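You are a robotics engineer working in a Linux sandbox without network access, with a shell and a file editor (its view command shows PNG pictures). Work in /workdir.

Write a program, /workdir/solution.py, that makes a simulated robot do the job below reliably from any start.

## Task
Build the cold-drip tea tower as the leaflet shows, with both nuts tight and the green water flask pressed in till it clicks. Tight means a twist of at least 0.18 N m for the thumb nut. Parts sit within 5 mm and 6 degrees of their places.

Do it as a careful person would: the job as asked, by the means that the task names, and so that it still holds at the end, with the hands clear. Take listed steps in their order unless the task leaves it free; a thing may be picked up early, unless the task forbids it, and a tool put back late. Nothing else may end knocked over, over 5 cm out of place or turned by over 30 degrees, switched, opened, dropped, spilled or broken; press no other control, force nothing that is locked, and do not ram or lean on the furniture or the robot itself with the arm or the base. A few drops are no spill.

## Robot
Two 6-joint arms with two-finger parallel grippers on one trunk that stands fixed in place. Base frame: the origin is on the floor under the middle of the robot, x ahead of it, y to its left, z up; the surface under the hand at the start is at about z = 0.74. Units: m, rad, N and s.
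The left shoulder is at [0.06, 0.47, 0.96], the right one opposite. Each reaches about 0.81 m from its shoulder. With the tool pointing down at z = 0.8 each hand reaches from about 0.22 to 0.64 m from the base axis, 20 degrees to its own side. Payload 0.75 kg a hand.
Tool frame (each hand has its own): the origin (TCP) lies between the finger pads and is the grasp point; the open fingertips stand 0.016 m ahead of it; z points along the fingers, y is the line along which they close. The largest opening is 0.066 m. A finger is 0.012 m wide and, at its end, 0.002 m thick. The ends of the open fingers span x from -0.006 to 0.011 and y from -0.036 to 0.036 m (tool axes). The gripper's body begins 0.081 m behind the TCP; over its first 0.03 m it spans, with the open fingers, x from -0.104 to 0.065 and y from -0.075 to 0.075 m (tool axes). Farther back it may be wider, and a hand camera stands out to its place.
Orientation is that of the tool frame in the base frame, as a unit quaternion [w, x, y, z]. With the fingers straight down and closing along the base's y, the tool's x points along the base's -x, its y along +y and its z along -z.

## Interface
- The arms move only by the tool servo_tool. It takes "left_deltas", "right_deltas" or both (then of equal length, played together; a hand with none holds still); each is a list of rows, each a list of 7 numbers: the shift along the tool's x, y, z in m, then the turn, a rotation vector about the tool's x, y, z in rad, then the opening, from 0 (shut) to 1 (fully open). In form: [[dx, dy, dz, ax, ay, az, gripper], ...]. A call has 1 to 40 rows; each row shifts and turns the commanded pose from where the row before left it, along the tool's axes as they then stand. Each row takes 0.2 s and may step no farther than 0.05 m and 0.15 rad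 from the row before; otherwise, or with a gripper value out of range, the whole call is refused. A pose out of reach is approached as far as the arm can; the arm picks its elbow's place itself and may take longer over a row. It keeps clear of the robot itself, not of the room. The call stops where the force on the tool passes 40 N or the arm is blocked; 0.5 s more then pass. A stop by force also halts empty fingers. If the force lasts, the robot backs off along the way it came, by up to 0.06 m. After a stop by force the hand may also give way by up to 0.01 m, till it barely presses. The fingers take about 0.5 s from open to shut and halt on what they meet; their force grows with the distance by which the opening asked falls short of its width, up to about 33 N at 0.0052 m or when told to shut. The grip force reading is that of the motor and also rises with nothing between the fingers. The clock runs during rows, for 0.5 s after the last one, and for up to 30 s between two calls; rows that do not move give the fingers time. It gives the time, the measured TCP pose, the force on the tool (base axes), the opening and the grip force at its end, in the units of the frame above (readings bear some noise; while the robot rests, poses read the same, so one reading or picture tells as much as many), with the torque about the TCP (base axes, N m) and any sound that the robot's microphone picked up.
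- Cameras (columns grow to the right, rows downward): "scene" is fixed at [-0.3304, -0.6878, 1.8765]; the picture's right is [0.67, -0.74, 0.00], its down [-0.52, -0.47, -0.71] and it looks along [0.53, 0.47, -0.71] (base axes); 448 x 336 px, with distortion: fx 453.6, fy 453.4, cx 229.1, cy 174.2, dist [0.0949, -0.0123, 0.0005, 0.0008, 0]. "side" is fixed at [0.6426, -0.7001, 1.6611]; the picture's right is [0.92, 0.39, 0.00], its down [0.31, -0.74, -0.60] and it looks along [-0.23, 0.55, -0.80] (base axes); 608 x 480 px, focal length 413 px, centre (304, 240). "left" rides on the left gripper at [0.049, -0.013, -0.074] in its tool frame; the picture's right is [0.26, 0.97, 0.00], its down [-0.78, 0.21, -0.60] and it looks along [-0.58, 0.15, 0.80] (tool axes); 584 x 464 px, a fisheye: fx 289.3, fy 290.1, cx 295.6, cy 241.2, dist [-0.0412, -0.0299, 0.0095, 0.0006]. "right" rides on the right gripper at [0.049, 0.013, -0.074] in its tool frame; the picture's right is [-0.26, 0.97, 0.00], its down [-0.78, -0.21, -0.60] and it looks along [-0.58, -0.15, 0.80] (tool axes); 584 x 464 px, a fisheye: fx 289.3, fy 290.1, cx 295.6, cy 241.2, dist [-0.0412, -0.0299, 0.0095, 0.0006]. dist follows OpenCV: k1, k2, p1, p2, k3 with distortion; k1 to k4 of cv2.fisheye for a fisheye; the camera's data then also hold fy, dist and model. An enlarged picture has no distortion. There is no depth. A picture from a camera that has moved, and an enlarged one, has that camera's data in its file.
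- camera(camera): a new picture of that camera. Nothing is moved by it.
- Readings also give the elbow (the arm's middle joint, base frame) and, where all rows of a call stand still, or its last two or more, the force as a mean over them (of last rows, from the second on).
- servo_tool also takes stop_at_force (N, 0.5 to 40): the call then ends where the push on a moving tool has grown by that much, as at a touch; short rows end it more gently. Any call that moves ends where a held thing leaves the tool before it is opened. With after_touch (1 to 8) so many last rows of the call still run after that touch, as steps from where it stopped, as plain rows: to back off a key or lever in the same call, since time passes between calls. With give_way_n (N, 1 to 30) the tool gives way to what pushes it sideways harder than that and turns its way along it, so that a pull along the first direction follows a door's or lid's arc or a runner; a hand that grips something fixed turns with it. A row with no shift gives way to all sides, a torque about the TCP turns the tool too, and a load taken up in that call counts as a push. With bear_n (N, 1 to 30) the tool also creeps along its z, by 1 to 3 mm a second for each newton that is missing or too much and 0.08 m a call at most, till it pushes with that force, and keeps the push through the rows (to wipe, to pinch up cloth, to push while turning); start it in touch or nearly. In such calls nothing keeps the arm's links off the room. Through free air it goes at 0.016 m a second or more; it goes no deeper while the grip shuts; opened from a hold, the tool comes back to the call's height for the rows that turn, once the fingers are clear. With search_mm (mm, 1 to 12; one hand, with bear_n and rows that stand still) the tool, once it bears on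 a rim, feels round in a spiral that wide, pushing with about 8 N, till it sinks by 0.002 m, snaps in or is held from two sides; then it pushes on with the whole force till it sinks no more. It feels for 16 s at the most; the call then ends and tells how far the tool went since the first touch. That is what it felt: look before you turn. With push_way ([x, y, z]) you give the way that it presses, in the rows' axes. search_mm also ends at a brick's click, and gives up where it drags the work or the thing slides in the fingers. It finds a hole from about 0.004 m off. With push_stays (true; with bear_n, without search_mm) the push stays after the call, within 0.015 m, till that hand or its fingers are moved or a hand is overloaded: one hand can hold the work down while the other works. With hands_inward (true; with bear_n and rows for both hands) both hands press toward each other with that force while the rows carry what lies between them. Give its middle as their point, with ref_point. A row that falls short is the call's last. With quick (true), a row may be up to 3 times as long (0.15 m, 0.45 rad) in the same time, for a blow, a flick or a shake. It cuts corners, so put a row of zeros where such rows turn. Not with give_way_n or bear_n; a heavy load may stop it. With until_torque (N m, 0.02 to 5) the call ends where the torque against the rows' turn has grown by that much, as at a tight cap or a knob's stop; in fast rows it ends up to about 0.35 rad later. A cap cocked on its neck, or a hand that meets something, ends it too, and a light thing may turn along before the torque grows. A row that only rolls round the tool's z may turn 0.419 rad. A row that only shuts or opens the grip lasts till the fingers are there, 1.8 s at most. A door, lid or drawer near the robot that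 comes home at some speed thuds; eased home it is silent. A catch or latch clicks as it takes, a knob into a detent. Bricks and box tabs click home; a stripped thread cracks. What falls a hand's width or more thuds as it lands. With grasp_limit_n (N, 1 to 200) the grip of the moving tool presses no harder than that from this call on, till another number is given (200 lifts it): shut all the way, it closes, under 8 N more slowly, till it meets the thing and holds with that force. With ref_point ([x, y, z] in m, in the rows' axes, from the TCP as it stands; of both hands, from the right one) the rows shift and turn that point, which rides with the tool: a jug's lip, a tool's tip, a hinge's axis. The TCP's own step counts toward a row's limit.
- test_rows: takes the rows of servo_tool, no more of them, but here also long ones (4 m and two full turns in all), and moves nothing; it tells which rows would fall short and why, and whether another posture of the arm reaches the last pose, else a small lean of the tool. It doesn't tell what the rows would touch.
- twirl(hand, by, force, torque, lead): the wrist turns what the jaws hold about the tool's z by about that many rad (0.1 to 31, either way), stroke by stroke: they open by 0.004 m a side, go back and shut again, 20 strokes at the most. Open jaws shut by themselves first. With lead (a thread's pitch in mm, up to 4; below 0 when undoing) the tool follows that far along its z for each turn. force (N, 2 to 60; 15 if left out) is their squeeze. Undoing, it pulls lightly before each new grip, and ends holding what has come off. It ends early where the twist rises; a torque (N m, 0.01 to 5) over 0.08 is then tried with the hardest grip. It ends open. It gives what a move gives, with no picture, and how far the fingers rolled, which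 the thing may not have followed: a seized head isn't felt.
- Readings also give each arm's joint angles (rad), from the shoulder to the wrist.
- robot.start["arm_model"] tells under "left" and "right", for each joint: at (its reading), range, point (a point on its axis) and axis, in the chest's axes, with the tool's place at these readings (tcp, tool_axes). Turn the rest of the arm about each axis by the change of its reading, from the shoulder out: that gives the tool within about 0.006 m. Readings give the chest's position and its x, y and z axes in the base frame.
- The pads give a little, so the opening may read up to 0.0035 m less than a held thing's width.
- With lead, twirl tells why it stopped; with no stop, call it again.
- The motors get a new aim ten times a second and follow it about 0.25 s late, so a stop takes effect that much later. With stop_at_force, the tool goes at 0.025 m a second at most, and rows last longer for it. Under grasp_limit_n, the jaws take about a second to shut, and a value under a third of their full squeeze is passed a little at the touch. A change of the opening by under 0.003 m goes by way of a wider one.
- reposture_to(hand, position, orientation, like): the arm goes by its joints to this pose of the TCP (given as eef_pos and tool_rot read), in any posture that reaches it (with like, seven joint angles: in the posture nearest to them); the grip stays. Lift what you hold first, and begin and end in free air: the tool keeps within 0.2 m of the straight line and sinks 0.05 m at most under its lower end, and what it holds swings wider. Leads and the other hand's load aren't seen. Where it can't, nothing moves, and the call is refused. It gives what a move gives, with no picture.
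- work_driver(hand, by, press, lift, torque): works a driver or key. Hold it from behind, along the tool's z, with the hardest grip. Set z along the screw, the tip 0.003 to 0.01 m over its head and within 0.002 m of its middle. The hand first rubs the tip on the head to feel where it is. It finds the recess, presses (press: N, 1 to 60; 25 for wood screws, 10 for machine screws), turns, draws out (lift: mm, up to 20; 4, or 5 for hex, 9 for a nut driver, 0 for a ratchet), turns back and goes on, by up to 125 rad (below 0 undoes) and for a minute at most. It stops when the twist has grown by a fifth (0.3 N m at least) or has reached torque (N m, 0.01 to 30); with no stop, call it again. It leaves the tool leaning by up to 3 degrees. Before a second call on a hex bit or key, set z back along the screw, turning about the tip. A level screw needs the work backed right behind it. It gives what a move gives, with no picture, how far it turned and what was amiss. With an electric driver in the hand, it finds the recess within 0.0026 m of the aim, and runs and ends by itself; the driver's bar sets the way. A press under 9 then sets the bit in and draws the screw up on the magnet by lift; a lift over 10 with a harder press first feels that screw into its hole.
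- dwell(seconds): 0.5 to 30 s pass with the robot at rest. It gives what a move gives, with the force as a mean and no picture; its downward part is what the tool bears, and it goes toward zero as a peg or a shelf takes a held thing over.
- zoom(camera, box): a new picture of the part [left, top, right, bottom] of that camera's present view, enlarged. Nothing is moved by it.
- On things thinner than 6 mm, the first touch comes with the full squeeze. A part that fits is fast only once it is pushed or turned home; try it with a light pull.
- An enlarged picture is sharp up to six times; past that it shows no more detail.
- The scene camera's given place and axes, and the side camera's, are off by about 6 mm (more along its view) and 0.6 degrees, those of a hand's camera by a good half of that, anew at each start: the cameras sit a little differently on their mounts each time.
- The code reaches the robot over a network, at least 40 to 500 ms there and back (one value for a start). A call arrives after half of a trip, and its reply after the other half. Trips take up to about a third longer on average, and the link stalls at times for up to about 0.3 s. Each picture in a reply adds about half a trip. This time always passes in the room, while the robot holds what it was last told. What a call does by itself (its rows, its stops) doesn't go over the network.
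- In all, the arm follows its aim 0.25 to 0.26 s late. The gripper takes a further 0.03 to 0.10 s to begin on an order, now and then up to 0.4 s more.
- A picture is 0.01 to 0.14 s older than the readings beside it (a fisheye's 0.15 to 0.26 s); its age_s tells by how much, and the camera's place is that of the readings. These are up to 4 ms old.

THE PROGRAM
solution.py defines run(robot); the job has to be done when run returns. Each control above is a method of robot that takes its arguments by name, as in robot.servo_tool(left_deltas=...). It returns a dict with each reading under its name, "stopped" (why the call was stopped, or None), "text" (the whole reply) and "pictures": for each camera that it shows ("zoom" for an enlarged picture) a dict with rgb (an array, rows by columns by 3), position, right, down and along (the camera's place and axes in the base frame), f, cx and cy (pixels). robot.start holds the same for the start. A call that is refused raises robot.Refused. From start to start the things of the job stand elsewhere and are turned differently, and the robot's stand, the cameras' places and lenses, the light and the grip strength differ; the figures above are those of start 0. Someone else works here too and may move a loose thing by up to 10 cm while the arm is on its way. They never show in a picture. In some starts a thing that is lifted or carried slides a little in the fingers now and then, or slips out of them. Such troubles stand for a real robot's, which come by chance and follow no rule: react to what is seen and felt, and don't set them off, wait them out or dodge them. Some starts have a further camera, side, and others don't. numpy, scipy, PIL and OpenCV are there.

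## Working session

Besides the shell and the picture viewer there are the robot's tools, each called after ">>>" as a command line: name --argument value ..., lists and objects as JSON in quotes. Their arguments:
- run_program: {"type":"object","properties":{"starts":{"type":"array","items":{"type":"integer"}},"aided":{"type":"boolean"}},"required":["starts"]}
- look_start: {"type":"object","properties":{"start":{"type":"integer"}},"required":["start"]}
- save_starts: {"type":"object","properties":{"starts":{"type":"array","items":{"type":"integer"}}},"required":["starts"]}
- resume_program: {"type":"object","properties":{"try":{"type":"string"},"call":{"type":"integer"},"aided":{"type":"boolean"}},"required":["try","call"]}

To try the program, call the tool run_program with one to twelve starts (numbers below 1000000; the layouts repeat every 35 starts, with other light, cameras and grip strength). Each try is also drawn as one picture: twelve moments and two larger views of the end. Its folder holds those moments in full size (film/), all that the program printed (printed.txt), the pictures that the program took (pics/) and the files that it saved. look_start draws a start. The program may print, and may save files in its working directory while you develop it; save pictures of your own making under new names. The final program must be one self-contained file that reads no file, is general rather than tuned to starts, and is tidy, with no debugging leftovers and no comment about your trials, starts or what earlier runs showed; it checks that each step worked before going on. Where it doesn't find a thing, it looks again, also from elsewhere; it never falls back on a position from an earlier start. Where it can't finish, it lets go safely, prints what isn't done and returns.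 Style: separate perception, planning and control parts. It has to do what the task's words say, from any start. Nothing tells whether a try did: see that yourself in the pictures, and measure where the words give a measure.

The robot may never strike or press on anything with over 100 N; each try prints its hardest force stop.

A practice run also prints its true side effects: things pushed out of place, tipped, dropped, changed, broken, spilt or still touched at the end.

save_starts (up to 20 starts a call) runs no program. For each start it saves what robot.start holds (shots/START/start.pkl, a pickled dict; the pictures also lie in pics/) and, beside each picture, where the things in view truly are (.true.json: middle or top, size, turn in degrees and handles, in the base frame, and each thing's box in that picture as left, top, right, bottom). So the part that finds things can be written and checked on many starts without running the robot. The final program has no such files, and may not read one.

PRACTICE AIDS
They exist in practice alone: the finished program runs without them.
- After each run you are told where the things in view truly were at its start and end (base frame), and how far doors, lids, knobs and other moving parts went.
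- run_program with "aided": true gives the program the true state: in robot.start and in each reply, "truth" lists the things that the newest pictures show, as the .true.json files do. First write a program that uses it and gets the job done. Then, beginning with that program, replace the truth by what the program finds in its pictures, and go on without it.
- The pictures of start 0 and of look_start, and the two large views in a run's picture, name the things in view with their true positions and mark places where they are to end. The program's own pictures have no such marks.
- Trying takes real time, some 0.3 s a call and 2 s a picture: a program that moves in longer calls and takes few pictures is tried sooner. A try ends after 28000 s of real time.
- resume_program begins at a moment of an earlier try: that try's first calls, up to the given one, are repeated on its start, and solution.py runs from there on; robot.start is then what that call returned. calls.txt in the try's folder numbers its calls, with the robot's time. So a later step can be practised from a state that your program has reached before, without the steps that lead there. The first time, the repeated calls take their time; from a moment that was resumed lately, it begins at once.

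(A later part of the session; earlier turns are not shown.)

View /tmp/a.png

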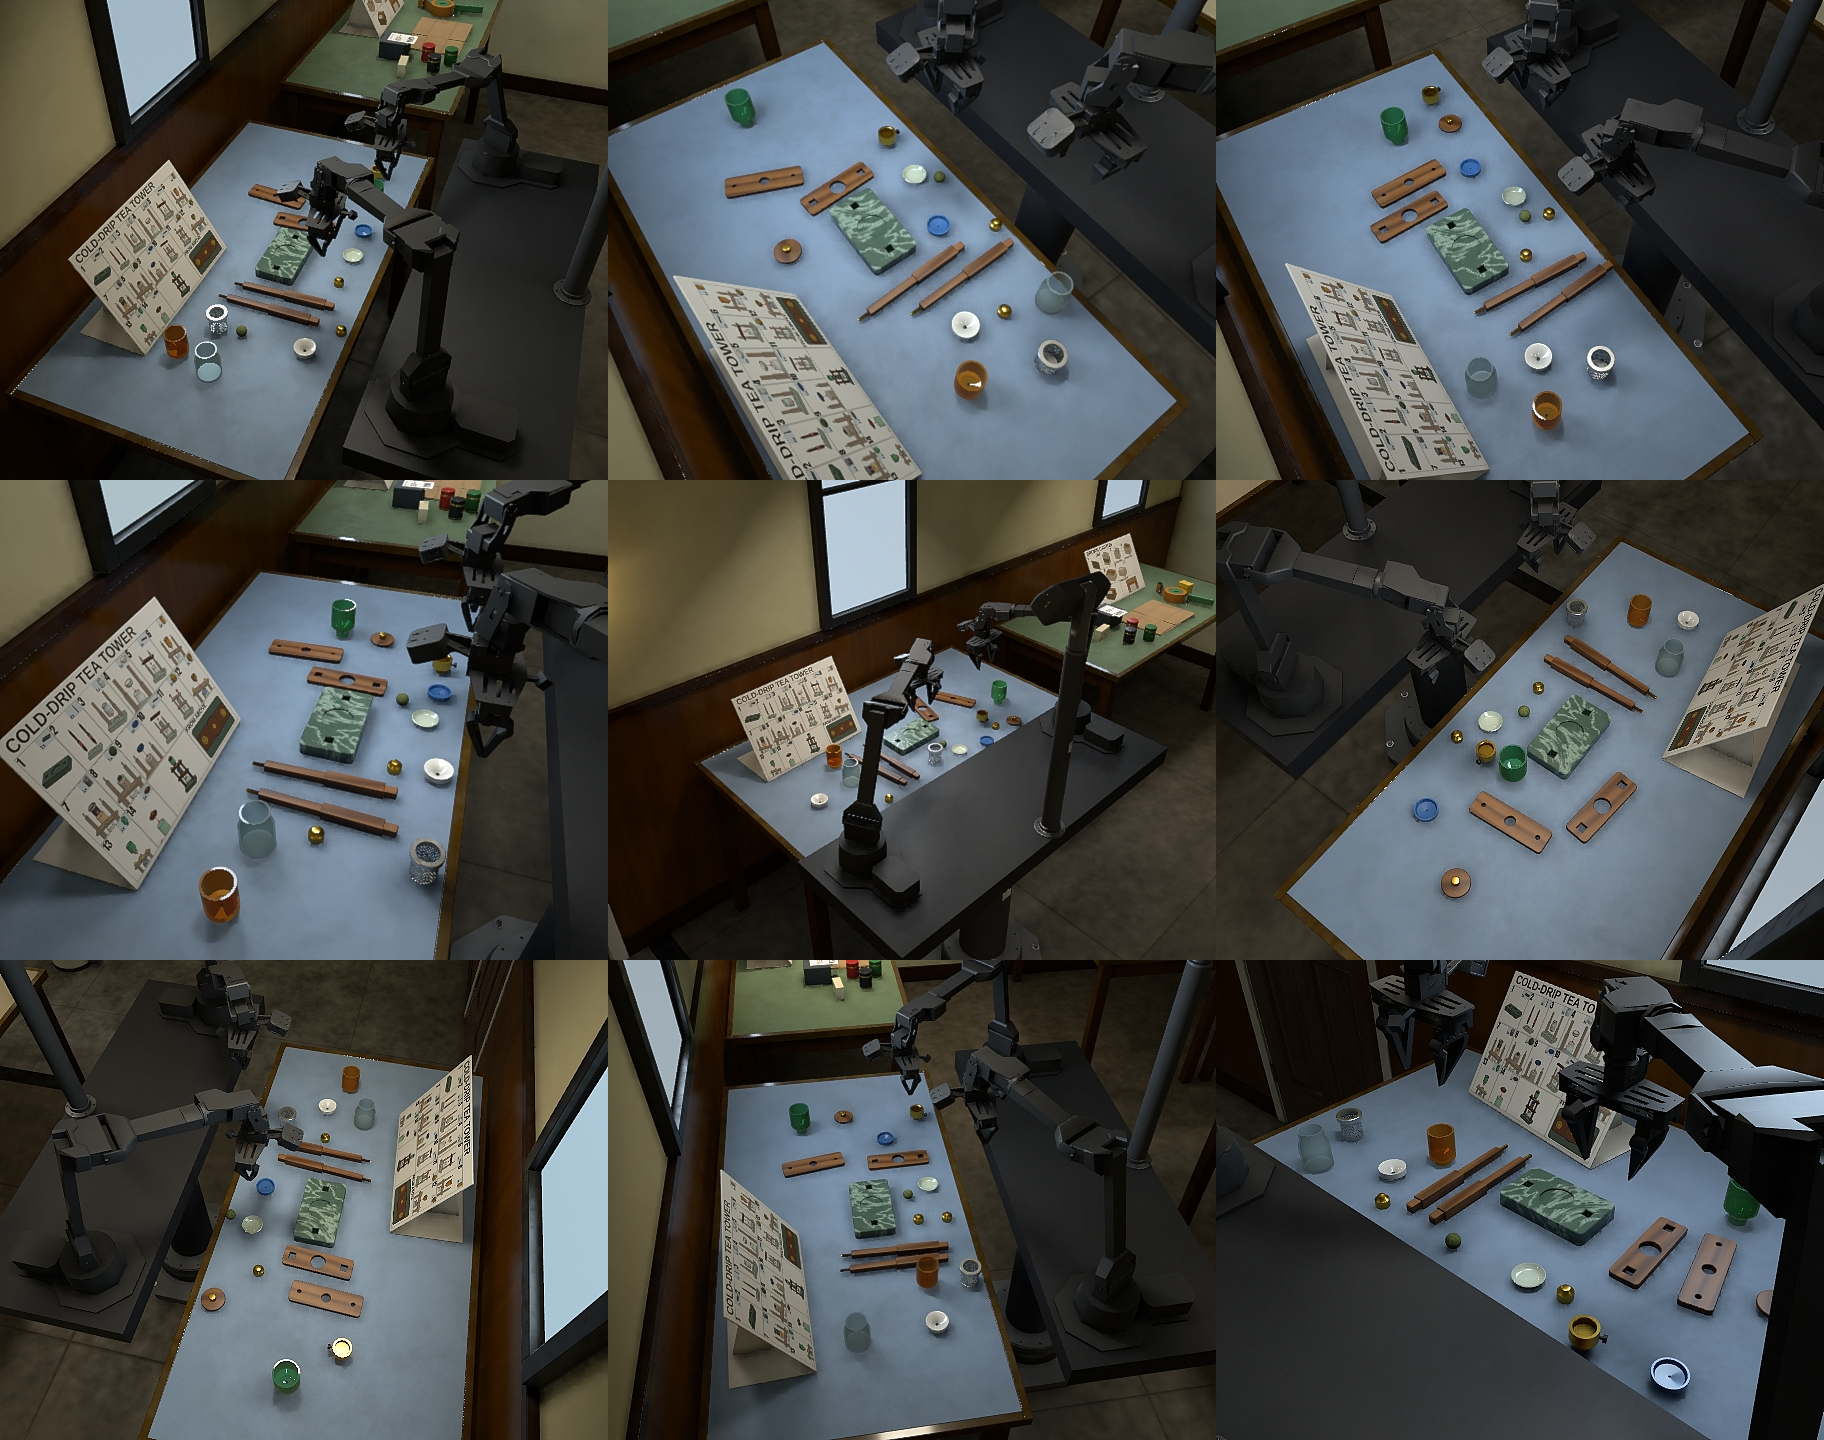

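```bash
cd /workdir; mkdir -p dev; cat > dev/lay.py <<'E'
import glob,json,pickle,numpy as np,cv2
def truth(i):
    seen={}
    for f in glob.glob(f'/workdir/shots/{i}/pics/*.true.json'):
        for t in json.load(open(f))['things']: seen[(t['name'],tuple(t['centre']))]=t
    return list(seen.values())
if __name__=='__main__':
  S=300
  W=np.full((4*260,5*400,3),255,np.uint8)
  for i in range(20):
    T=truth(i)
    ox,oy=(i%5)*400+200,(i//5)*260+265
    P=lambda x,y:(int(ox-y*S),int(oy-x*S))
    print(i,[(t['name'][:6],t['centre'][:2],t['yaw']) for t in T if t['name'] in('tiny dish','marble plinth','tower post','square-holed shelf','round-holed shelf')])
    sub=W
    for s in(1,-1):
        cv2.circle(W,P(.06,.47*s),3,(0,0,0),-1)
        pts=[P(.06+.6*np.cos(a),s*(.47-.6*np.sin(a))) for a in np.linspace(-.3,1.3,30)]
        cv2.polylines(W,[np.array(pts)],False,(200,200,200))
    for t in T:
        x,y,_=t['centre']
        if 'post' in t['name'] or 'shelf' in t['name'] or 'plinth' in t['name']:
            a=np.radians(t['yaw']+(90 if 'post' in t['name'] else 0));L,w=(.277,.022) if 'post' in t['name'] else t['size'][:2]
            pts=[P(x+u*L/2*np.cos(a)-v*w/2*np.sin(a),y+u*L/2*np.sin(a)+v*w/2*np.cos(a)) for u,v in((1,1),(1,-1),(-1,-1),(-1,1))]
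            cv2.polylines(W,[np.array(pts)],True,(0,60,120))
        else: cv2.circle(W,P(x,y),int(t['size'][0]/2*S),(0,0,0))
        if 'dish' in t['name']:
            cv2.rectangle(W,P(x+.17-.055,y+.075-.095),P(x+.17+.055,y+.075+.095),(0,150,0))
        cv2.putText(W,t['name'].split()[-1][:3] if 'shelf' not in t['name'] else t['name'][:2],P(x-.01,y+.03),0,.35,(0,0,255))
    cv2.putText(W,str(i),P(.1,0),0,.6,(0,0,0))
  cv2.imwrite('/tmp/a.png',W)
E
python3 dev/lay.py; which gcc g++ cc clang; python3 -c "import numba" ; python3 -V; python3 -c "import matplotlib"; python3 -c "import mujoco"; python3 -c "import torch"; python3 -c "import sklearn"
```

```text
0 [('tower ', [0.52, 0.109], -90.0), ('tower ', [0.399, 0.163], -87.0), ('square', [0.556, -0.213], -6.0), ('round-', [0.748, -0.347], 88.0), ('tiny d', [0.31, -0.125], -90.0)]
1 [('tower ', [0.48, 0.19], -87.0), ('tower ', [0.498, 0.249], -89.0), ('square', [0.539, -0.108], 4.0), ('round-', [0.666, -0.199], 177.0), ('tiny d', [0.36, -0.025], -90.0)]
2 [('tower ', [0.53, 0.051], -87.0), ('tower ', [0.439, 0.104], -88.0), ('square', [0.528, -0.249], 5.0), ('round-', [0.658, -0.365], 157.0), ('tiny d', [0.36, -0.175], -90.0)]
3 [('tower ', [0.454, 0.045], -92.0), ('tower ', [0.418, 0.11], -85.0), ('square', [0.593, -0.257], 4.0), ('round-', [0.549, -0.345], 3.0), ('tiny d', [0.36, -0.175], -90.0)]
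4 [('tower ', [0.568, 0.052], -89.0), ('tower ', [0.553, 0.127], -92.0), ('square', [0.598, -0.256], 0.0), ('round-', [0.724, -0.345], 3.0), ('tiny d', [0.41, -0.175], -90.0)]
5 [('tower ', [0.43, 0.05], -87.0), ('tower ', [0.434, 0.117], -81.0), ('square', [0.598, -0.267], -15.0), ('round-', [0.565, -0.406], 22.0), ('tiny d', [0.31, -0.175], -90.0)]
6 [('tower ', [0.542, 0.005], -89.0), ('tower ', [0.547, 0.073], -95.0), ('square', [0.733, -0.249], -97.0), ('round-', [0.597, -0.395], 4.0), ('tiny d', [0.41, -0.225], -90.0)]
7 [('tower ', [0.511, -0.003], -95.0), ('tower ', [0.496, 0.058], -93.0), ('square', [0.554, -0.295], -3.0), ('round-', [0.593, -0.387], -2.0), ('tiny d', [0.36, -0.225], -90.0)]
8 [('tower ', [0.487, 0.156], -92.0), ('tower ', [0.495, 0.2], -90.0), ('square', [0.43, -0.192], 1.0), ('round-', [0.679, -0.21], 9.0), ('tiny d', [0.36, -0.075], -90.0)]
9 [('tower ', [0.442, 0.193], -90.0), ('tower ', [0.437, 0.252], -89.0), ('square', [0.49, -0.141], 2.0), ('round-', [0.508, -0.24], 13.0), ('tiny d', [0.31, -0.025], -90.0)]
10 [('tower ', [0.513, 0.16], -90.0), ('tower ', [0.493, 0.21], -87.0), ('square', [0.509, -0.153], -7.0), ('round-', [0.539, -0.243], 4.0), ('tiny d', [0.36, -0.075], -90.0)]
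11 [('tower ', [0.449, 0.106], -91.0), ('tower ', [0.445, 0.149], -90.0), ('square', [0.496, -0.205], 2.0), ('round-', [0.683, -0.197], 111.0), ('tiny d', [0.31, -0.125], -90.0)]
12 [('tower ', [0.441, 0.09], -92.0), ('tower ', [0.442, 0.152], -92.0), ('square', [0.441, -0.219], -8.0), ('round-', [0.666, -0.319], -2.0), ('tiny d', [0.31, -0.125], -90.0)]
13 [('tower ', [0.442, 0.096], -88.0), ('tower ', [0.454, 0.147], -88.0), ('square', [0.595, -0.438], 36.0), ('round-', [0.645, -0.226], 116.0), ('tiny d', [0.31, -0.125], -90.0)]
14 [('tower ', [0.587, 0.175], -91.0), ('tower ', [0.538, 0.222], -89.0), ('square', [0.615, -0.101], -2.0), ('round-', [0.577, -0.185], -4.0), ('tiny d', [0.41, -0.025], -90.0)]
15 [('tower ', [0.514, 0.024], -91.0), ('tower ', [0.452, 0.108], -95.0), ('square', [0.444, -0.279], -7.0), ('round-', [0.665, -0.275], -165.0), ('tiny d', [0.36, -0.175], -90.0)]
16 [('tower ', [0.496, 0.093], -89.0), ('tower ', [0.416, 0.147], -90.0), ('square', [0.575, -0.231], -15.0), ('round-', [0.706, -0.436], 66.0), ('marble', [0.48, -0.05], -90.0)]
17 [('tower ', [0.488, 0.151], -93.0), ('tower ', [0.516, 0.2], -91.0), ('square', [0.539, -0.155], 0.0), ('round-', [0.618, -0.259], -11.0), ('tiny d', [0.36, -0.075], -90.0)]
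18 [('tower ', [0.498, 0.146], -96.0), ('tower ', [0.445, 0.2], -90.0), ('square', [0.536, -0.145], -4.0), ('round-', [0.465, -0.239], 7.0), ('tiny d', [0.31, -0.075], -90.0)]
19 [('tower ', [0.492, 0.048], -95.0), ('tower ', [0.495, 0.1], -90.0), ('square', [0.496, -0.276], -2.0), ('round-', [0.709, -0.387], 36.0), ('tiny d', [0.36, -0.175], -90.0)]
Python 3.13.15which: no gcc in (/usr/local/sbin:/usr/local/bin:/usr/sbin:/usr/bin:/sbin:/bin)
which: no g++ in (/usr/local/sbin:/usr/local/bin:/usr/sbin:/usr/bin:/sbin:/bin)
which: no cc in (/usr/local/sbin:/usr/local/bin:/usr/sbin:/usr/bin:/sbin:/bin)
which: no clang in (/usr/local/sbin:/usr/local/bin:/usr/sbin:/usr/bin:/sbin:/bin)
Traceback (most recent call last):
  File "<string>", line 1, in <module>
    import numba
ModuleNotFoundError: No module named 'numba'
Traceback (most recent call last):
  File "<string>", line 1, in <module>
    import matplotlib
ModuleNotFoundError: No module named 'matplotlib'
Traceback (most recent call last):
  File "<string>", line 1, in <module>
    import torch
ModuleNotFoundError: No module named 'torch'
Traceback (most recent call last):
  File "<string>", line 1, in <module>
    import sklearn
ModuleNotFoundError: No module named 'sklearn'
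```

View /tmp/a.png

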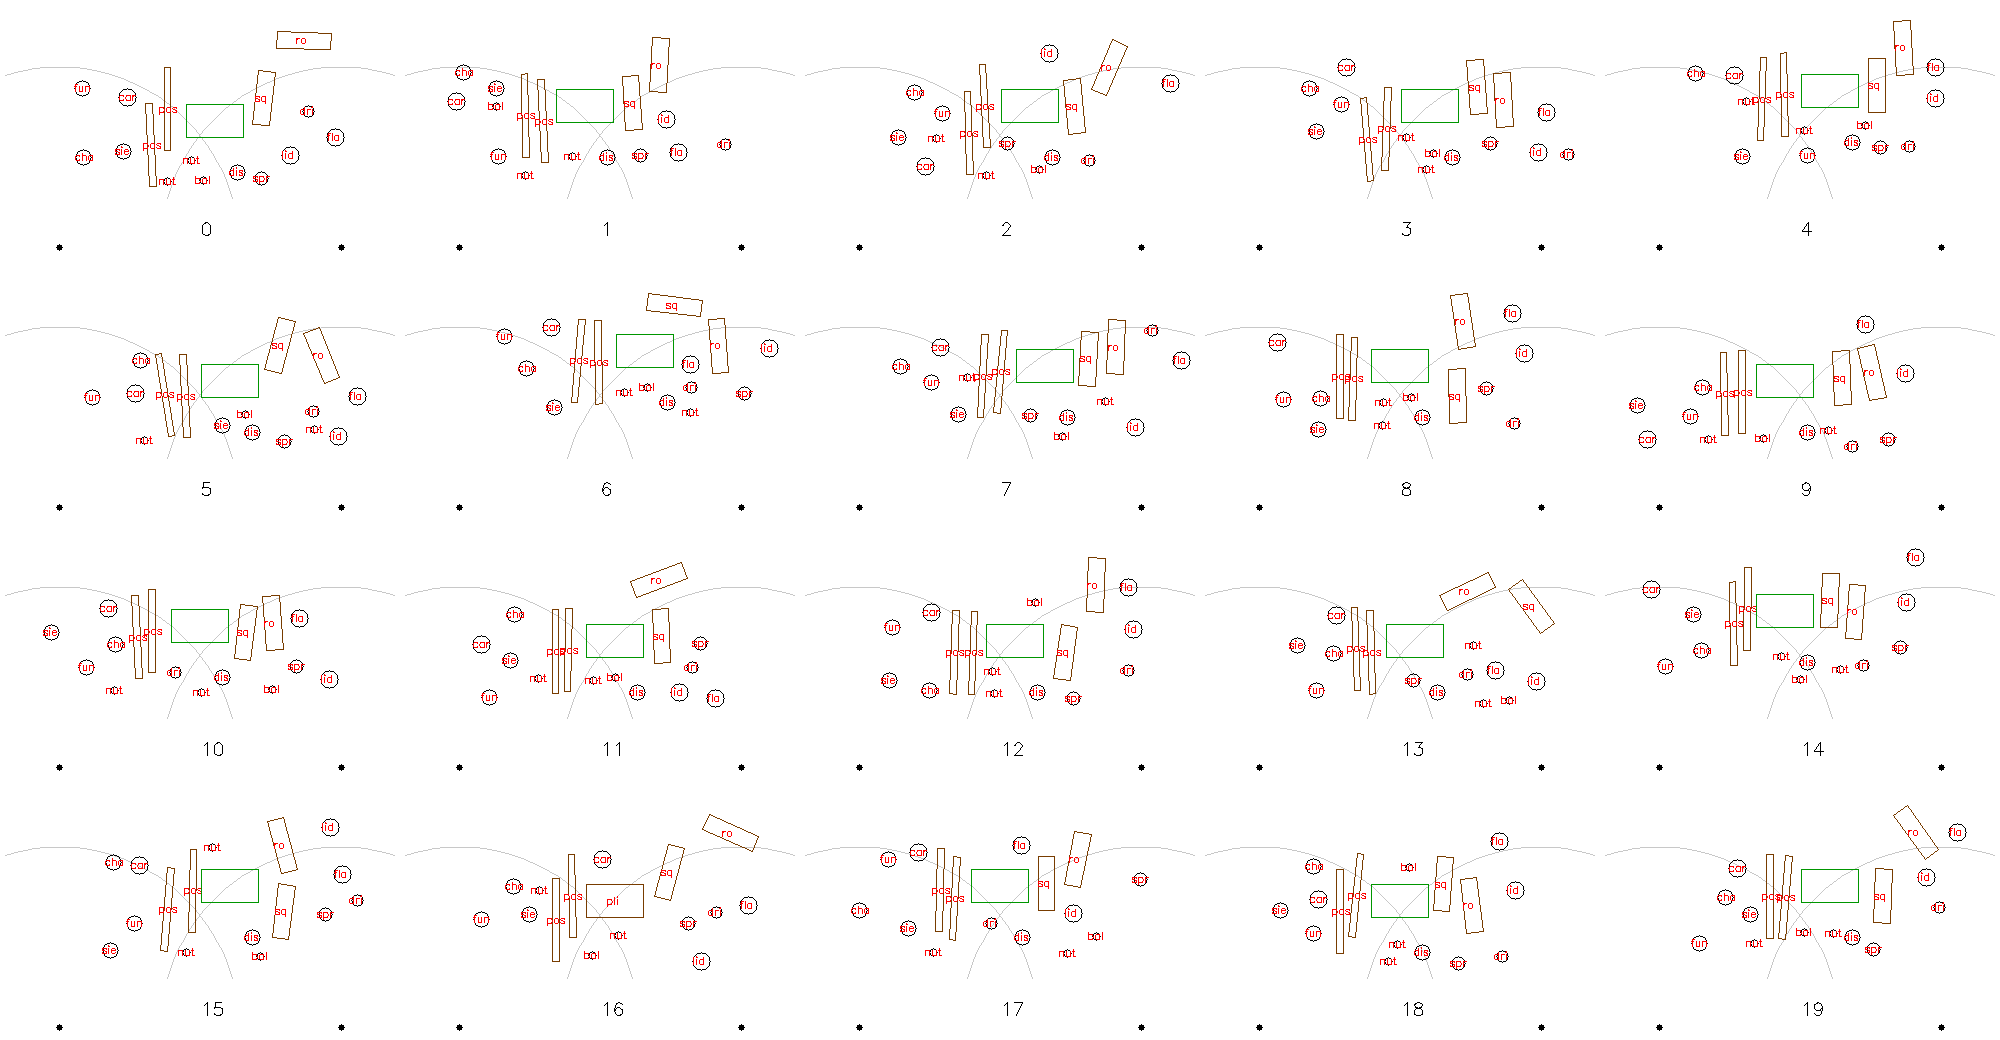

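```bash
cd /workdir; cat > solution.py <<'E'
import numpy as np, time, os
def run(robot):
    print(os.getcwd())
    def show(tag,r,h='right'):
        print(tag,r['time'],r[h+'_eef_pos'],r[h+'_tool_rot'],r[h+'_force'],r[h+'_moment'],r[h+'_joint angles'],r[h+'_finger_gap'],r['stopped'],list(r.get('pictures',{})),round(time.time()-t0,1))
    t0=time.time()
    show('s',robot.start)
    r=robot.servo_tool(right_deltas=[[0,0,0,0,0,0,1]]);show('0',r);print(r['text']);print(r.keys())
    for i in range(3):
        r=robot.servo_tool(right_deltas=[[0,0,0,0,0,0,1]]);show('0',r)
    r=robot.servo_tool(right_deltas=[[-0.02,-0.02,0.01,0,0,0,1]]*10);show('big',r);print(r['text'])
    for i in range(3):
        r=robot.servo_tool(right_deltas=[[0,0,0,0,0,0,1]]);show('0',r)
    for ax in range(3):
      for s in (1,-1):
        for i in range(8):
            d=[0,0,0,0,0,0,1];d[ax]=0.002*s
            r=robot.servo_tool(right_deltas=[d]);show(f'ax{ax} {s}',r)
    r=robot.dwell(seconds=3);show('dw',r);print(r['text'])
    r=robot.test_rows(right_deltas=[[-0.3,0,0,0,0,0,1]]);print(r)
    r=robot.camera(camera='right');print(r.keys(),r['text'],time.time()-t0)
E
```

```text
(no output)
```

>>> run_program --starts '[0]'

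```text
start 0: the program ran to its end; ended at 57 s after 59 calls; force stops 0; side effects: none; picture: runs/003_start0/film.png
truly, at the start (base frame, m): tower post middle [0.52, 0.109, 0.751], turned -90.0 degrees; tower post middle [0.399, 0.163, 0.751], turned -87.0 degrees; square-holed shelf middle [0.556, -0.213, 0.746], turned -6.0 degrees; round-holed shelf middle [0.748, -0.347, 0.746], turned 88.0 degrees; glass carafe middle [0.557, 0.242, 0.782], turned -56.0 degrees; china funnel middle [0.59, 0.393, 0.75], turned 40.0 degrees; leaf chamber middle [0.358, 0.388, 0.777], turned -94.0 degrees; tall sieve middle [0.38, 0.256, 0.769], turned 75.0 degrees; rolled tea ball middle [0.283, -0.01, 0.754], turned 6.0 degrees; drip spreader middle [0.288, -0.205, 0.748], turned 169.0 degrees; brass dripper middle [0.512, -0.36, 0.76], turned 42.0 degrees; walnut lid middle [0.366, -0.301, 0.753], turned -100.0 degrees; thumb nut middle [0.277, 0.11, 0.753], turned 85.0 degrees; thumb nut middle [0.35, 0.03, 0.753], turned -177.0 degrees; green water flask middle [0.424, -0.45, 0.784], turned 112.0 degrees; tiny dish middle [0.31, -0.125, 0.746], turned -90.0 degrees
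truly, at the end (base frame, m): tower post middle [0.52, 0.109, 0.751], turned -90.0 degrees; tower post middle [0.399, 0.163, 0.751], turned -87.0 degrees; square-holed shelf middle [0.556, -0.213, 0.746], turned -6.0 degrees; round-holed shelf middle [0.748, -0.347, 0.746], turned 88.0 degrees; glass carafe middle [0.557, 0.242, 0.782], turned -56.0 degrees; china funnel middle [0.59, 0.393, 0.75], turned 40.0 degrees; leaf chamber middle [0.358, 0.388, 0.777], turned -94.0 degrees; tall sieve middle [0.38, 0.256, 0.769], turned 75.0 degrees; rolled tea ball middle [0.283, -0.01, 0.754], turned 6.0 degrees; drip spreader middle [0.288, -0.205, 0.748], turned 169.0 degrees; brass dripper middle [0.512, -0.36, 0.76], turned 42.0 degrees; walnut lid middle [0.366, -0.301, 0.753], turned -100.0 degrees; thumb nut middle [0.277, 0.11, 0.753], turned 85.0 degrees; thumb nut middle [0.35, 0.03, 0.753], turned -177.0 degrees; green water flask middle [0.424, -0.45, 0.784], turned 112.0 degrees; marble plinth middle [0.48, -0.05, 0.755], turned -90.0 degrees
1, -0.01] [0.408, 0.375, 0.0, 1.456, 0.007, 1.325, 0.403] 0.0662 None [] 20.9
ax2 -1 48.3 [0.4743, -0.2894, 0.9411] [-0.009, -0.001, 1.0, -0.001] [-2.5, -1.3, -1.7] [0.03, -0.09, 0.01] [0.408, 0.375, 0.0, 1.454, 0.007, 1.33, 0.403] 0.0662 None [] 21.2
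ax2 -1 49.2 [0.4738, -0.2897, 0.9416] [-0.011, -0.001, 1.0, -0.002] [-1.2, -1.5, -0.9] [0.05, -0.11, -0.01] [0.408, 0.375, 0.0, 1.452, 0.007, 1.335, 0.403] 0.0662 None [] 21.6
ax2 -1 50.1 [0.4737, -0.2899, 0.9425] [-0.012, -0.001, 1.0, -0.002] [-2.0, -1.2, -1.7] [0.04, -0.1, 0.02] [0.408, 0.375, 0.0, 1.449, 0.007, 1.34, 0.403] 0.0662 None [] 21.9
ax2 -1 51.0 [0.474, -0.2899, 0.9449] [-0.012, -0.001, 1.0, -0.002] [-2.8, -0.9, -1.8] [0.05, -0.11, 0.02] [0.408, 0.375, 0.0, 1.442, 0.007, 1.349, 0.403] 0.0662 None [] 22.5
ax2 -1 52.0 [0.4741, -0.2898, 0.9461] [-0.013, -0.001, 1.0, -0.003] [-0.7, -0.4, -2.1] [0.01, -0.13, 0.01] [0.408, 0.375, 0.0, 1.438, 0.007, 1.354, 0.403] 0.0662 None [] 22.9
ax2 -1 52.9 [0.4737, -0.2898, 0.9471] [-0.013, -0.001, 1.0, -0.003] [-1.1, -0.6, -1.6] [0.0, -0.11, 0.01] [0.408, 0.375, 0.0, 1.435, 0.007, 1.36, 0.403] 0.0662 None [] 23.2
dw 56.6 [0.4744, -0.2898, 0.9482] [-0.012, -0.001, 1.0, -0.002] [-0.7, -0.3, -1.1] [0.06, -0.06, -0.03] [0.408, 0.374, 0.0, 1.431, 0.007, 1.361, 0.403] 0.0662 None [] 24.4
time: 56.6
left_eef_pos: [0.402, 0.2213, 0.9974]
left_tool_rot: [-0.004, 0.002, 1.0, 0.005]
left_force: [-0.6, 0.4, 0.2]
left_mean force: [-0.1, -0.01, -0.07]
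left_moment: [-0.04, 0.01, 0.01]
left_finger_gap: 0.0661
left_grasp_force: 0.1
left_joint angles: [0.63, 0.237, 0.0, 1.47, -0.003, 1.449, 0.627]
left_elbow: [0.165, 0.3941, 1.2403]
right_eef_pos: [0.4744, -0.2898, 0.9482]
right_tool_rot: [-0.012, -0.001, 1.0, -0.002]
right_force: [-0.7, -0.3, -1.1]
right_mean force: [-1.31, -0.6, -1.54]
right_moment: [0.06, -0.06, -0.03]
right_finger_gap: 0.0662
right_grasp_force: 0.0
right_joint angles: [0.408, 0.374, 0.0, 1.431, 0.007, 1.361, 0.403]
right_elbow: [0.2075, -0.4039, 1.2177]
chest position: [-0.0001, 0.0, 0.96]
chest axes: [[1.0, 0.0, 0.0], [0.0, 1.0, 0.0], [0.0, 0.0, 1.0]]
{'stopped': None, 'text': 'right hand would fall short: row 1 (row 1: the arm is stretched; short by 0.174 m and 0.0 rad; no clear posture reaches the last pose from here)', 'right hand would fall short': 'row 1 (row 1: the arm is stretched; short by 0.174 m and 0.0 rad; no clear posture reaches the last pose from here)', 'pictures': {}}
dict_keys(['stopped', 'text', 'taken', 'pictures']) taken 25.53216576576233
```

```bash
cd /workdir; grep -v '^left_\|^right_\|^chest' runs/003_start0/printed.txt | cut -c1-330; cat runs/003_start0/calls.txt | head
```

```text
/workdir/runs/003_start0
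s 0.0 [0.2759, -0.0897, 1.0551] [-0.003, -0.002, 1.0, -0.004] [0.9, -0.3, -0.2] [-0.03, 0.02, -0.01] [1.054, 0.281, 0.0, 1.213, 0.0, 1.658, 1.051] 0.0662 None ['scene', 'right', 'left', 'side'] 0.0
0 0.9 [0.2757, -0.0899, 1.0552] [-0.003, -0.002, 1.0, -0.005] [-1.6, -2.5, -1.6] [0.09, -0.09, -0.01] [1.054, 0.281, 0.0, 1.213, 0.002, 1.66, 1.051] 0.0662 None [] 0.4
time: 0.9
right joints allow a turn about the tool's z of: [1.92, -4.014]
dict_keys(['stopped', 'text', 'time', 'left_eef_pos', 'left_tool_rot', 'left_force', 'left_mean force', 'left_moment', 'left_finger_gap', 'left_grasp_force', 'left_joint angles', 'left_elbow', 'right_eef_pos', 'right_tool_rot', 'right_force', 'right_mean force', 'right_moment', 'right_finger_gap', 'right_grasp_force', 'right_joi
0 1.8 [0.2758, -0.0898, 1.0553] [-0.003, -0.001, 1.0, -0.004] [-1.4, -2.8, -1.2] [0.06, -0.1, 0.02] [1.054, 0.281, 0.0, 1.213, 0.002, 1.66, 1.051] 0.0662 None [] 0.7
0 2.7 [0.2758, -0.0898, 1.0555] [-0.003, -0.001, 1.0, -0.004] [-1.2, -2.7, -1.7] [0.04, -0.05, 0.01] [1.054, 0.281, 0.0, 1.211, 0.002, 1.66, 1.051] 0.0662 None [] 1.0
0 3.6 [0.2759, -0.0898, 1.0556] [-0.003, -0.001, 1.0, -0.004] [-1.8, -1.9, -2.1] [0.08, -0.11, -0.02] [1.054, 0.281, 0.0, 1.211, 0.002, 1.66, 1.051] 0.0662 None [] 1.4
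big 6.3 [0.4723, -0.2901, 0.9583] [-0.009, -0.002, 1.0, -0.001] [-3.9, -1.8, -0.1] [-0.04, 0.11, 0.0] [0.408, 0.353, 0.0, 1.428, 0.005, 1.377, 0.405] 0.0662 None [] 2.4
time: 6.3
right joints allow a turn about the tool's z of: [2.618, -3.316]
0 7.2 [0.4729, -0.2902, 0.9585] [-0.008, -0.002, 1.0, 0.0] [-3.5, -1.6, -0.1] [-0.09, 0.1, -0.04] [0.408, 0.354, 0.0, 1.426, 0.005, 1.375, 0.403] 0.0662 None [] 2.9
0 8.1 [0.4731, -0.2901, 0.9585] [-0.008, -0.002, 1.0, 0.0] [-3.4, -1.9, -0.5] [-0.04, 0.09, -0.05] [0.408, 0.354, 0.0, 1.426, 0.005, 1.375, 0.403] 0.0662 None [] 3.3
0 9.0 [0.4733, -0.2901, 0.9586] [-0.007, -0.002, 1.0, 0.0] [-3.2, -1.2, -0.3] [-0.1, 0.09, -0.04] [0.408, 0.356, 0.0, 1.424, 0.005, 1.375, 0.403] 0.0662 None [] 3.7
ax0 1 9.9 [0.4739, -0.29, 0.9585] [-0.006, -0.002, 1.0, 0.001] [-0.2, 0.1, 0.3] [-0.08, 0.1, 0.02] [0.408, 0.356, 0.0, 1.424, 0.005, 1.374, 0.403] 0.0662 None [] 4.1
ax0 1 10.9 [0.4732, -0.2901, 0.9564] [-0.007, -0.002, 1.0, 0.0] [2.8, 1.2, 0.5] [-0.04, 0.09, 0.02] [0.408, 0.356, 0.0, 1.431, 0.005, 1.368, 0.403] 0.0662 None [] 4.4
ax0 1 11.8 [0.471, -0.2906, 0.9531] [-0.011, -0.002, 1.0, -0.002] [2.4, 0.7, 1.1] [-0.06, 0.07, 0.02] [0.408, 0.356, 0.0, 1.443, 0.007, 1.365, 0.403] 0.0662 None [] 4.8
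ax0 1 12.7 [0.4685, -0.2906, 0.9492] [-0.013, -0.002, 1.0, -0.003] [4.5, 2.4, 0.0] [-0.06, 0.11, 0.04] [0.412, 0.356, 0.0, 1.457, 0.007, 1.356, 0.405] 0.0662 None [] 5.3
ax0 1 13.6 [0.467, -0.2899, 0.9477] [-0.014, -0.002, 1.0, -0.003] [4.0, 0.9, 0.7] [-0.03, 0.13, 0.02] [0.414, 0.354, 0.0, 1.463, 0.007, 1.354, 0.407] 0.0662 None [] 5.7
ax0 1 14.5 [0.4644, -0.2905, 0.9452] [-0.017, -0.002, 1.0, -0.004] [4.7, 2.0, 0.0] [-0.03, 0.12, 0.0] [0.415, 0.353, 0.0, 1.475, 0.007, 1.351, 0.408] 0.0662 None [] 6.0
ax0 1 15.4 [0.4628, -0.29, 0.9454] [-0.017, -0.002, 1.0, -0.004] [4.3, 2.6, 0.8] [-0.06, 0.14, 0.02] [0.417, 0.347, 0.0, 1.482, 0.007, 1.347, 0.412] 0.0662 None [] 6.3
ax0 1 16.3 [0.4604, -0.2902, 0.9453] [-0.017, -0.002, 1.0, -0.004] [4.5, 2.6, 0.5] [-0.08, 0.07, 0.0] [0.419, 0.34, 0.0, 1.494, 0.007, 1.344, 0.414] 0.0662 None [] 6.7
ax0 -1 17.2 [0.4603, -0.2902, 0.9453] [-0.017, -0.002, 1.0, -0.004] [1.2, 0.8, -1.7] [-0.03, 0.0, 0.0] [0.419, 0.34, 0.0, 1.494, 0.007, 1.344, 0.414] 0.0662 None [] 7.0
ax0 -1 18.2 [0.462, -0.2897, 0.9473] [-0.014, -0.001, 1.0, -0.003] [-0.6, -0.7, -0.9] [0.01, -0.06, -0.01] [0.419, 0.339, 0.0, 1.487, 0.007, 1.344, 0.414] 0.0662 None [] 7.6
ax0 -1 19.2 [0.4641, -0.2893, 0.9499] [-0.011, -0.001, 1.0, -0.002] [-3.2, -1.3, -2.2] [0.04, -0.09, 0.0] [0.417, 0.339, 0.0, 1.48, 0.007, 1.344, 0.414] 0.0662 None [] 8.0
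ax0 -1 20.1 [0.4659, -0.2895, 0.9522] [-0.008, -0.001, 1.0, -0.001] [-2.7, -0.9, -0.1] [0.04, -0.13, -0.05] [0.415, 0.339, 0.0, 1.471, 0.007, 1.347, 0.412] 0.0662 None [] 8.3
ax0 -1 21.0 [0.4678, -0.2892, 0.955] [-0.006, -0.001, 1.0, 0.001] [-4.0, -0.9, -1.6] [0.05, -0.09, -0.05] [0.414, 0.339, 0.0, 1.461, 0.007, 1.353, 0.41] 0.0662 None [] 8.7
ax0 -1 21.9 [0.4696, -0.2894, 0.9573] [-0.003, -0.002, 1.0, 0.002] [-4.3, -1.2, -1.2] [0.03, -0.09, -0.03] [0.414, 0.339, 0.0, 1.454, 0.007, 1.354, 0.408] 0.0662 None [] 9.1
ax0 -1 22.8 [0.471, -0.2897, 0.9577] [-0.003, -0.002, 1.0, 0.002] [-4.1, -0.9, -0.2] [0.03, -0.11, -0.01] [0.41, 0.342, 0.0, 1.449, 0.007, 1.356, 0.407] 0.0662 None [] 9.4
ax0 -1 23.7 [0.4733, -0.2891, 0.9571] [-0.002, -0.002, 1.0, 0.002] [-3.8, -2.3, -1.0] [0.04, -0.1, -0.01] [0.41, 0.351, 0.0, 1.436, 0.007, 1.36, 0.405] 0.0662 None [] 10.9
ax1 1 24.6 [0.474, -0.289, 0.9575] [-0.002, -0.002, 1.0, 0.002] [-3.4, -2.0, -2.2] [0.06, -0.09, 0.0] [0.41, 0.353, 0.0, 1.433, 0.007, 1.36, 0.405] 0.0662 None [] 11.3
ax1 1 25.5 [0.4746, -0.2876, 0.958] [-0.002, -0.002, 1.0, 0.002] [-4.6, -1.0, -0.9] [0.06, -0.12, 0.02] [0.412, 0.356, 0.0, 1.426, 0.007, 1.363, 0.405] 0.0662 None [] 11.6
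ax1 1 26.4 [0.4747, -0.2853, 0.9581] [-0.002, -0.002, 1.0, 0.002] [-4.5, -1.7, -1.5] [0.02, -0.09, -0.01] [0.417, 0.36, 0.0, 1.421, 0.007, 1.365, 0.41] 0.0662 None [] 12.0
ax1 1 27.4 [0.4748, -0.2839, 0.9571] [-0.002, -0.002, 1.0, 0.002] [-4.1, -2.4, -1.4] [0.04, -0.09, -0.02] [0.419, 0.363, 0.0, 1.417, 0.007, 1.365, 0.414] 0.0662 None [] 12.3
ax1 1 28.3 [0.475, -0.2821, 0.9574] [-0.002, -0.002, 1.0, 0.002] [-4.6, -2.8, -0.7] [0.04, -0.11, -0.02] [0.422, 0.365, 0.0, 1.414, 0.007, 1.368, 0.417] 0.0662 None [] 12.7
ax1 1 29.2 [0.4749, -0.2796, 0.9576] [-0.002, -0.002, 1.0, 0.002] [-4.5, -1.9, -0.8] [0.05, -0.1, 0.02] [0.428, 0.368, 0.0, 1.407, 0.007, 1.37, 0.422] 0.0662 None [] 13.2
ax1 1 30.1 [0.4744, -0.277, 0.9569] [-0.003, -0.002, 1.0, 0.002] [-3.9, -1.3, -2.1] [0.0, -0.05, 0.03] [0.433, 0.372, 0.0, 1.405, 0.007, 1.372, 0.428] 0.0662 None [] 13.5
ax1 1 31.0 [0.475, -0.2752, 0.9572] [-0.003, -0.002, 1.0, 0.002] [-3.9, -2.0, -2.5] [0.06, -0.11, -0.01] [0.436, 0.375, 0.0, 1.4, 0.007, 1.372, 0.429] 0.0662 None [] 13.9
ax1 -1 31.9 [0.4753, -0.275, 0.9573] [-0.003, -0.002, 1.0, 0.002] [-2.5, -1.9, -1.1] [0.09, -0.11, 0.0] [0.436, 0.375, 0.0, 1.398, 0.007, 1.372, 0.431] 0.0662 None [] 14.3
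ax1 -1 32.8 [0.4758, -0.2764, 0.9575] [-0.003, -0.002, 1.0, 0.002] [-0.7, -1.0, -0.1] [0.02, -0.02, -0.02] [0.433, 0.375, 0.0, 1.396, 0.007, 1.374, 0.428] 0.0662 None [] 14.6
ax1 -1 33.7 [0.4762, -0.2776, 0.9568] [-0.004, -0.002, 1.0, 0.002] [1.9, 0.3, 0.9] [-0.03, 0.02, -0.01] [0.431, 0.375, 0.0, 1.398, 0.007, 1.374, 0.426] 0.0662 None [] 14.9
ax1 -1 34.6 [0.4764, -0.2802, 0.9561] [-0.004, -0.001, 1.0, 0.001] [1.7, -0.5, 0.4] [-0.01, 0.01, 0.05] [0.426, 0.375, 0.0, 1.401, 0.007, 1.374, 0.421] 0.0662 None [] 15.5
ax1 -1 35.6 [0.4755, -0.2818, 0.9542] [-0.007, -0.001, 1.0, 0.0] [2.2, 1.3, 1.2] [-0.04, 0.1, 0.01] [0.422, 0.375, 0.0, 1.407, 0.007, 1.372, 0.419] 0.0662 None [] 15.8
ax1 -1 36.5 [0.4762, -0.2841, 0.9537] [-0.008, -0.001, 1.0, 0.0] [2.5, -0.2, 0.6] [-0.05, 0.13, -0.04] [0.417, 0.375, 0.0, 1.408, 0.007, 1.372, 0.414] 0.0662 None [] 16.2
ax1 -1 37.4 [0.4754, -0.2859, 0.9516] [-0.01, -0.001, 1.0, -0.002] [3.9, 1.6, 1.0] [-0.09, 0.08, 0.0] [0.414, 0.375, 0.0, 1.417, 0.007, 1.37, 0.41] 0.0662 None [] 16.5
ax1 -1 38.3 [0.4762, -0.2883, 0.9513] [-0.01, -0.002, 1.0, -0.002] [3.6, 0.9, 1.0] [-0.03, 0.1, 0.02] [0.408, 0.375, 0.0, 1.417, 0.007, 1.37, 0.403] 0.0662 None [] 16.9
ax2 1 39.2 [0.4755, -0.2888, 0.9492] [-0.01, -0.002, 1.0, -0.002] [3.3, 0.4, 1.1] [-0.05, 0.1, 0.0] [0.408, 0.375, 0.0, 1.426, 0.007, 1.361, 0.403] 0.0662 None [] 17.2
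ax2 1 40.1 [0.4754, -0.2886, 0.948] [-0.01, -0.002, 1.0, -0.001] [2.9, 1.1, 1.4] [-0.09, 0.11, -0.02] [0.408, 0.375, 0.0, 1.429, 0.007, 1.356, 0.403] 0.0662 None [] 17.8
ax2 1 41.0 [0.4754, -0.2888, 0.9469] [-0.01, -0.002, 1.0, -0.001] [1.9, 1.7, 0.7] [-0.07, 0.09, -0.01] [0.408, 0.375, 0.0, 1.435, 0.007, 1.351, 0.403] 0.0662 None [] 18.1
ax2 1 41.9 [0.4752, -0.289, 0.9455] [-0.009, -0.002, 1.0, -0.001] [3.0, 0.4, 1.4] [-0.02, 0.09, -0.02] [0.408, 0.375, 0.0, 1.438, 0.007, 1.346, 0.403] 0.0662 None [] 18.5
ax2 1 42.8 [0.4752, -0.2889, 0.9439] [-0.008, -0.001, 1.0, 0.0] [3.3, 1.1, 1.1] [-0.01, 0.09, -0.01] [0.408, 0.375, 0.0, 1.445, 0.007, 1.339, 0.403] 0.0662 None [] 18.8
ax2 1 43.7 [0.4757, -0.2887, 0.9437] [-0.007, -0.001, 1.0, 0.0] [1.2, 0.1, 1.6] [-0.1, 0.1, -0.02] [0.408, 0.375, 0.0, 1.445, 0.007, 1.335, 0.403] 0.0662 None [] 19.2
ax2 1 44.7 [0.4758, -0.2887, 0.9421] [-0.006, -0.001, 1.0, 0.001] [1.5, 0.8, 0.4] [-0.02, 0.14, -0.01] [0.408, 0.375, 0.0, 1.45, 0.007, 1.328, 0.403] 0.0662 None [] 19.6
ax2 1 45.5 [0.4757, -0.2888, 0.9409] [-0.005, -0.001, 1.0, 0.001] [3.0, 0.4, 0.7] [-0.06, 0.09, 0.01] [0.408, 0.375, 0.0, 1.454, 0.007, 1.321, 0.403] 0.0662 None [] 20.2
ax2 -1 46.5 [0.4756, -0.2889, 0.9408] [-0.005, -0.001, 1.0, 0.001] [0.5, -0.4, -0.2] [-0.02, -0.01, 0.03] [0.408, 0.375, 0.0, 1.456, 0.007, 1.321, 0.403] 0.0662 None [] 20.5
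ax2 -1 47.4 [0.4752, -0.2891, 0.9407] [-0.006, -0.001, 1.0, 0.0] [-0.6, 0.0, -0.2] [0.03, -0.11, -0.01] [0.408, 0.375, 0.0, 1.456, 0.007, 1.325, 0.403] 0.0662 None [] 20.9
ax2 -1 48.3 [0.4743, -0.2894, 0.9411] [-0.009, -0.001, 1.0, -0.001] [-2.5, -1.3, -1.7] [0.03, -0.09, 0.01] [0.408, 0.375, 0.0, 1.454, 0.007, 1.33, 0.403] 0.0662 None [] 21.2
ax2 -1 49.2 [0.4738, -0.2897, 0.9416] [-0.011, -0.001, 1.0, -0.002] [-1.2, -1.5, -0.9] [0.05, -0.11, -0.01] [0.408, 0.375, 0.0, 1.452, 0.007, 1.335, 0.403] 0.0662 None [] 21.6
ax2 -1 50.1 [0.4737, -0.2899, 0.9425] [-0.012, -0.001, 1.0, -0.002] [-2.0, -1.2, -1.7] [0.04, -0.1, 0.02] [0.408, 0.375, 0.0, 1.449, 0.007, 1.34, 0.403] 0.0662 None [] 21.9
ax2 -1 51.0 [0.474, -0.2899, 0.9449] [-0.012, -0.001, 1.0, -0.002] [-2.8, -0.9, -1.8] [0.05, -0.11, 0.02] [0.408, 0.375, 0.0, 1.442, 0.007, 1.349, 0.403] 0.0662 None [] 22.5
ax2 -1 52.0 [0.4741, -0.2898, 0.9461] [-0.013, -0.001, 1.0, -0.003] [-0.7, -0.4, -2.1] [0.01, -0.13, 0.01] [0.408, 0.375, 0.0, 1.438, 0.007, 1.354, 0.403] 0.0662 None [] 22.9
ax2 -1 52.9 [0.4737, -0.2898, 0.9471] [-0.013, -0.001, 1.0, -0.003] [-1.1, -0.6, -1.6] [0.0, -0.11, 0.01] [0.408, 0.375, 0.0, 1.435, 0.007, 1.36, 0.403] 0.0662 None [] 23.2
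dw 56.6 [0.4744, -0.2898, 0.9482] [-0.012, -0.001, 1.0, -0.002] [-0.7, -0.3, -1.1] [0.06, -0.06, -0.03] [0.408, 0.374, 0.0, 1.431, 0.007, 1.361, 0.403] 0.0662 None [] 24.4
time: 56.6
{'stopped': None, 'text': 'right hand would fall short: row 1 (row 1: the arm is stretched; short by 0.174 m and 0.0 rad; no clear posture reaches the last pose from here)', 'right hand would fall short': 'row 1 (row 1: the arm is stretched; short by 0.174 m and 0.0 rad; no clear posture reaches the last pose from here)', 'pictu
dict_keys(['stopped', 'text', 'taken', 'pictures']) taken 25.53216576576233
1 0.9 s servo_tool
2 1.8 s servo_tool
3 2.7 s servo_tool
4 3.6 s servo_tool
5 6.3 s servo_tool
6 7.2 s servo_tool
7 8.1 s servo_tool
8 9.0 s servo_tool
9 9.9 s servo_tool
10 10.9 s servo_tool
```

```bash
cd /workdir; cat > dev/kin0.py <<'E'
import pickle,numpy as np
from scipy.spatial.transform import Rotation as Rot
np.set_printoptions(precision=4,suppress=True,linewidth=160)
for s in (0,5,11):
  d=pickle.load(open(f'shots/{s}/start.pkl','rb'))
  for h in ('left','right'):
    m=d['arm_model'][h]
    P=np.array(m['point']);A=np.array(m['axis']);at=np.array(m['at'])
    T=np.eye(4);out=[]
    for j in range(7):
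        if j==2: continue
        out.append((T[:3,:3]@P[j]+T[:3,3],T[:3,:3]@A[j]))
        R=Rot.from_rotvec(-at[j]*A[j]/np.linalg.norm(A[j])).as_matrix()
        E=np.eye(4);E[:3,:3]=R;E[:3,3]=P[j]-R@P[j];T=T@E
    print(s,h)
    if s==0 or h=='left':
      for p,a in out: print(p,a)
    print(T[:3,:3]@m['tcp']+T[:3,3],(T[:3,:3]@np.array(m['tool_axes']).T).T.ravel())
E
python3 dev/kin0.py; python3 -c "import mujoco; print(mujoco.__version__)"
```

```text
0 left
[ 0.06   0.47  -0.048] [ 0.  0. -1.]
[ 0.06  0.47 -0.  ] [-0.0001  1.      0.    ]
[0.1195 0.47   0.3   ] [-0.0001  1.      0.    ]
[0.1195 0.47   0.5   ] [ 0.0001 -0.     -1.    ]
[0.1195 0.47   0.6   ] [-0.  1.  0.]
[0.1195 0.47   0.7049] [ 0.      0.0001 -1.    ]
[0.1194 0.47   0.7999] [ 1.     -0.0008  0.0008  0.0008  1.      0.0001 -0.0008 -0.0001  1.    ]
0 right
[ 0.06   -0.47   -0.0481] [0. 0. 1.]
[ 0.06 -0.47  0.  ] [0. 1. 0.]
[ 0.1196 -0.47    0.3   ] [0. 1. 0.]
[ 0.1196 -0.4699  0.5   ] [0.0001 0.     1.    ]
[ 0.1196 -0.47    0.6   ] [-0.  1. -0.]
[ 0.1196 -0.47    0.7047] [0.0002 0.0001 1.    ]
[ 0.1196 -0.47    0.7997] [ 1.      0.0008  0.0006 -0.0008  1.     -0.     -0.0006  0.0001  1.    ]
5 left
[ 0.06   0.47  -0.048] [ 0.  0. -1.]
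[0.06 0.47 0.  ] [0.0001 1.     0.    ]
[0.1195 0.47   0.3   ] [ 0.0001  1.     -0.    ]
[0.1196 0.47   0.5   ] [-0.     -0.0001 -1.    ]
[0.1195 0.47   0.6   ] [ 0.      1.0001 -0.    ]
[0.1196 0.47   0.7049] [-0.0001 -0.     -1.    ]
[0.1195 0.47   0.7999] [ 1.     -0.0008  0.0007  0.0008  1.     -0.     -0.0007  0.      1.    ]
5 right
[ 0.1195 -0.47    0.7998] [ 1.      0.0009  0.0008 -0.0009  1.     -0.     -0.0008  0.      1.    ]
11 left
[ 0.06   0.47  -0.048] [ 0.  0. -1.]
[0.06 0.47 0.  ] [0. 1. 0.]
[0.1196 0.47   0.2999] [0. 1. 0.]
[0.1195 0.47   0.5   ] [-0.0001  0.     -1.    ]
[0.1196 0.47   0.6   ] [0.0001 1.     0.0001]
[0.1196 0.4699 0.7047] [-0.0002  0.     -1.    ]
[0.1195 0.47   0.7997] [ 1.     -0.0009  0.0006  0.0009  1.      0.     -0.0006 -0.      1.    ]
11 right
[ 0.1194 -0.47    0.7996] [ 1.      0.0008  0.0008 -0.0008  1.0001 -0.     -0.0008  0.      1.    ]
3.10.0
```

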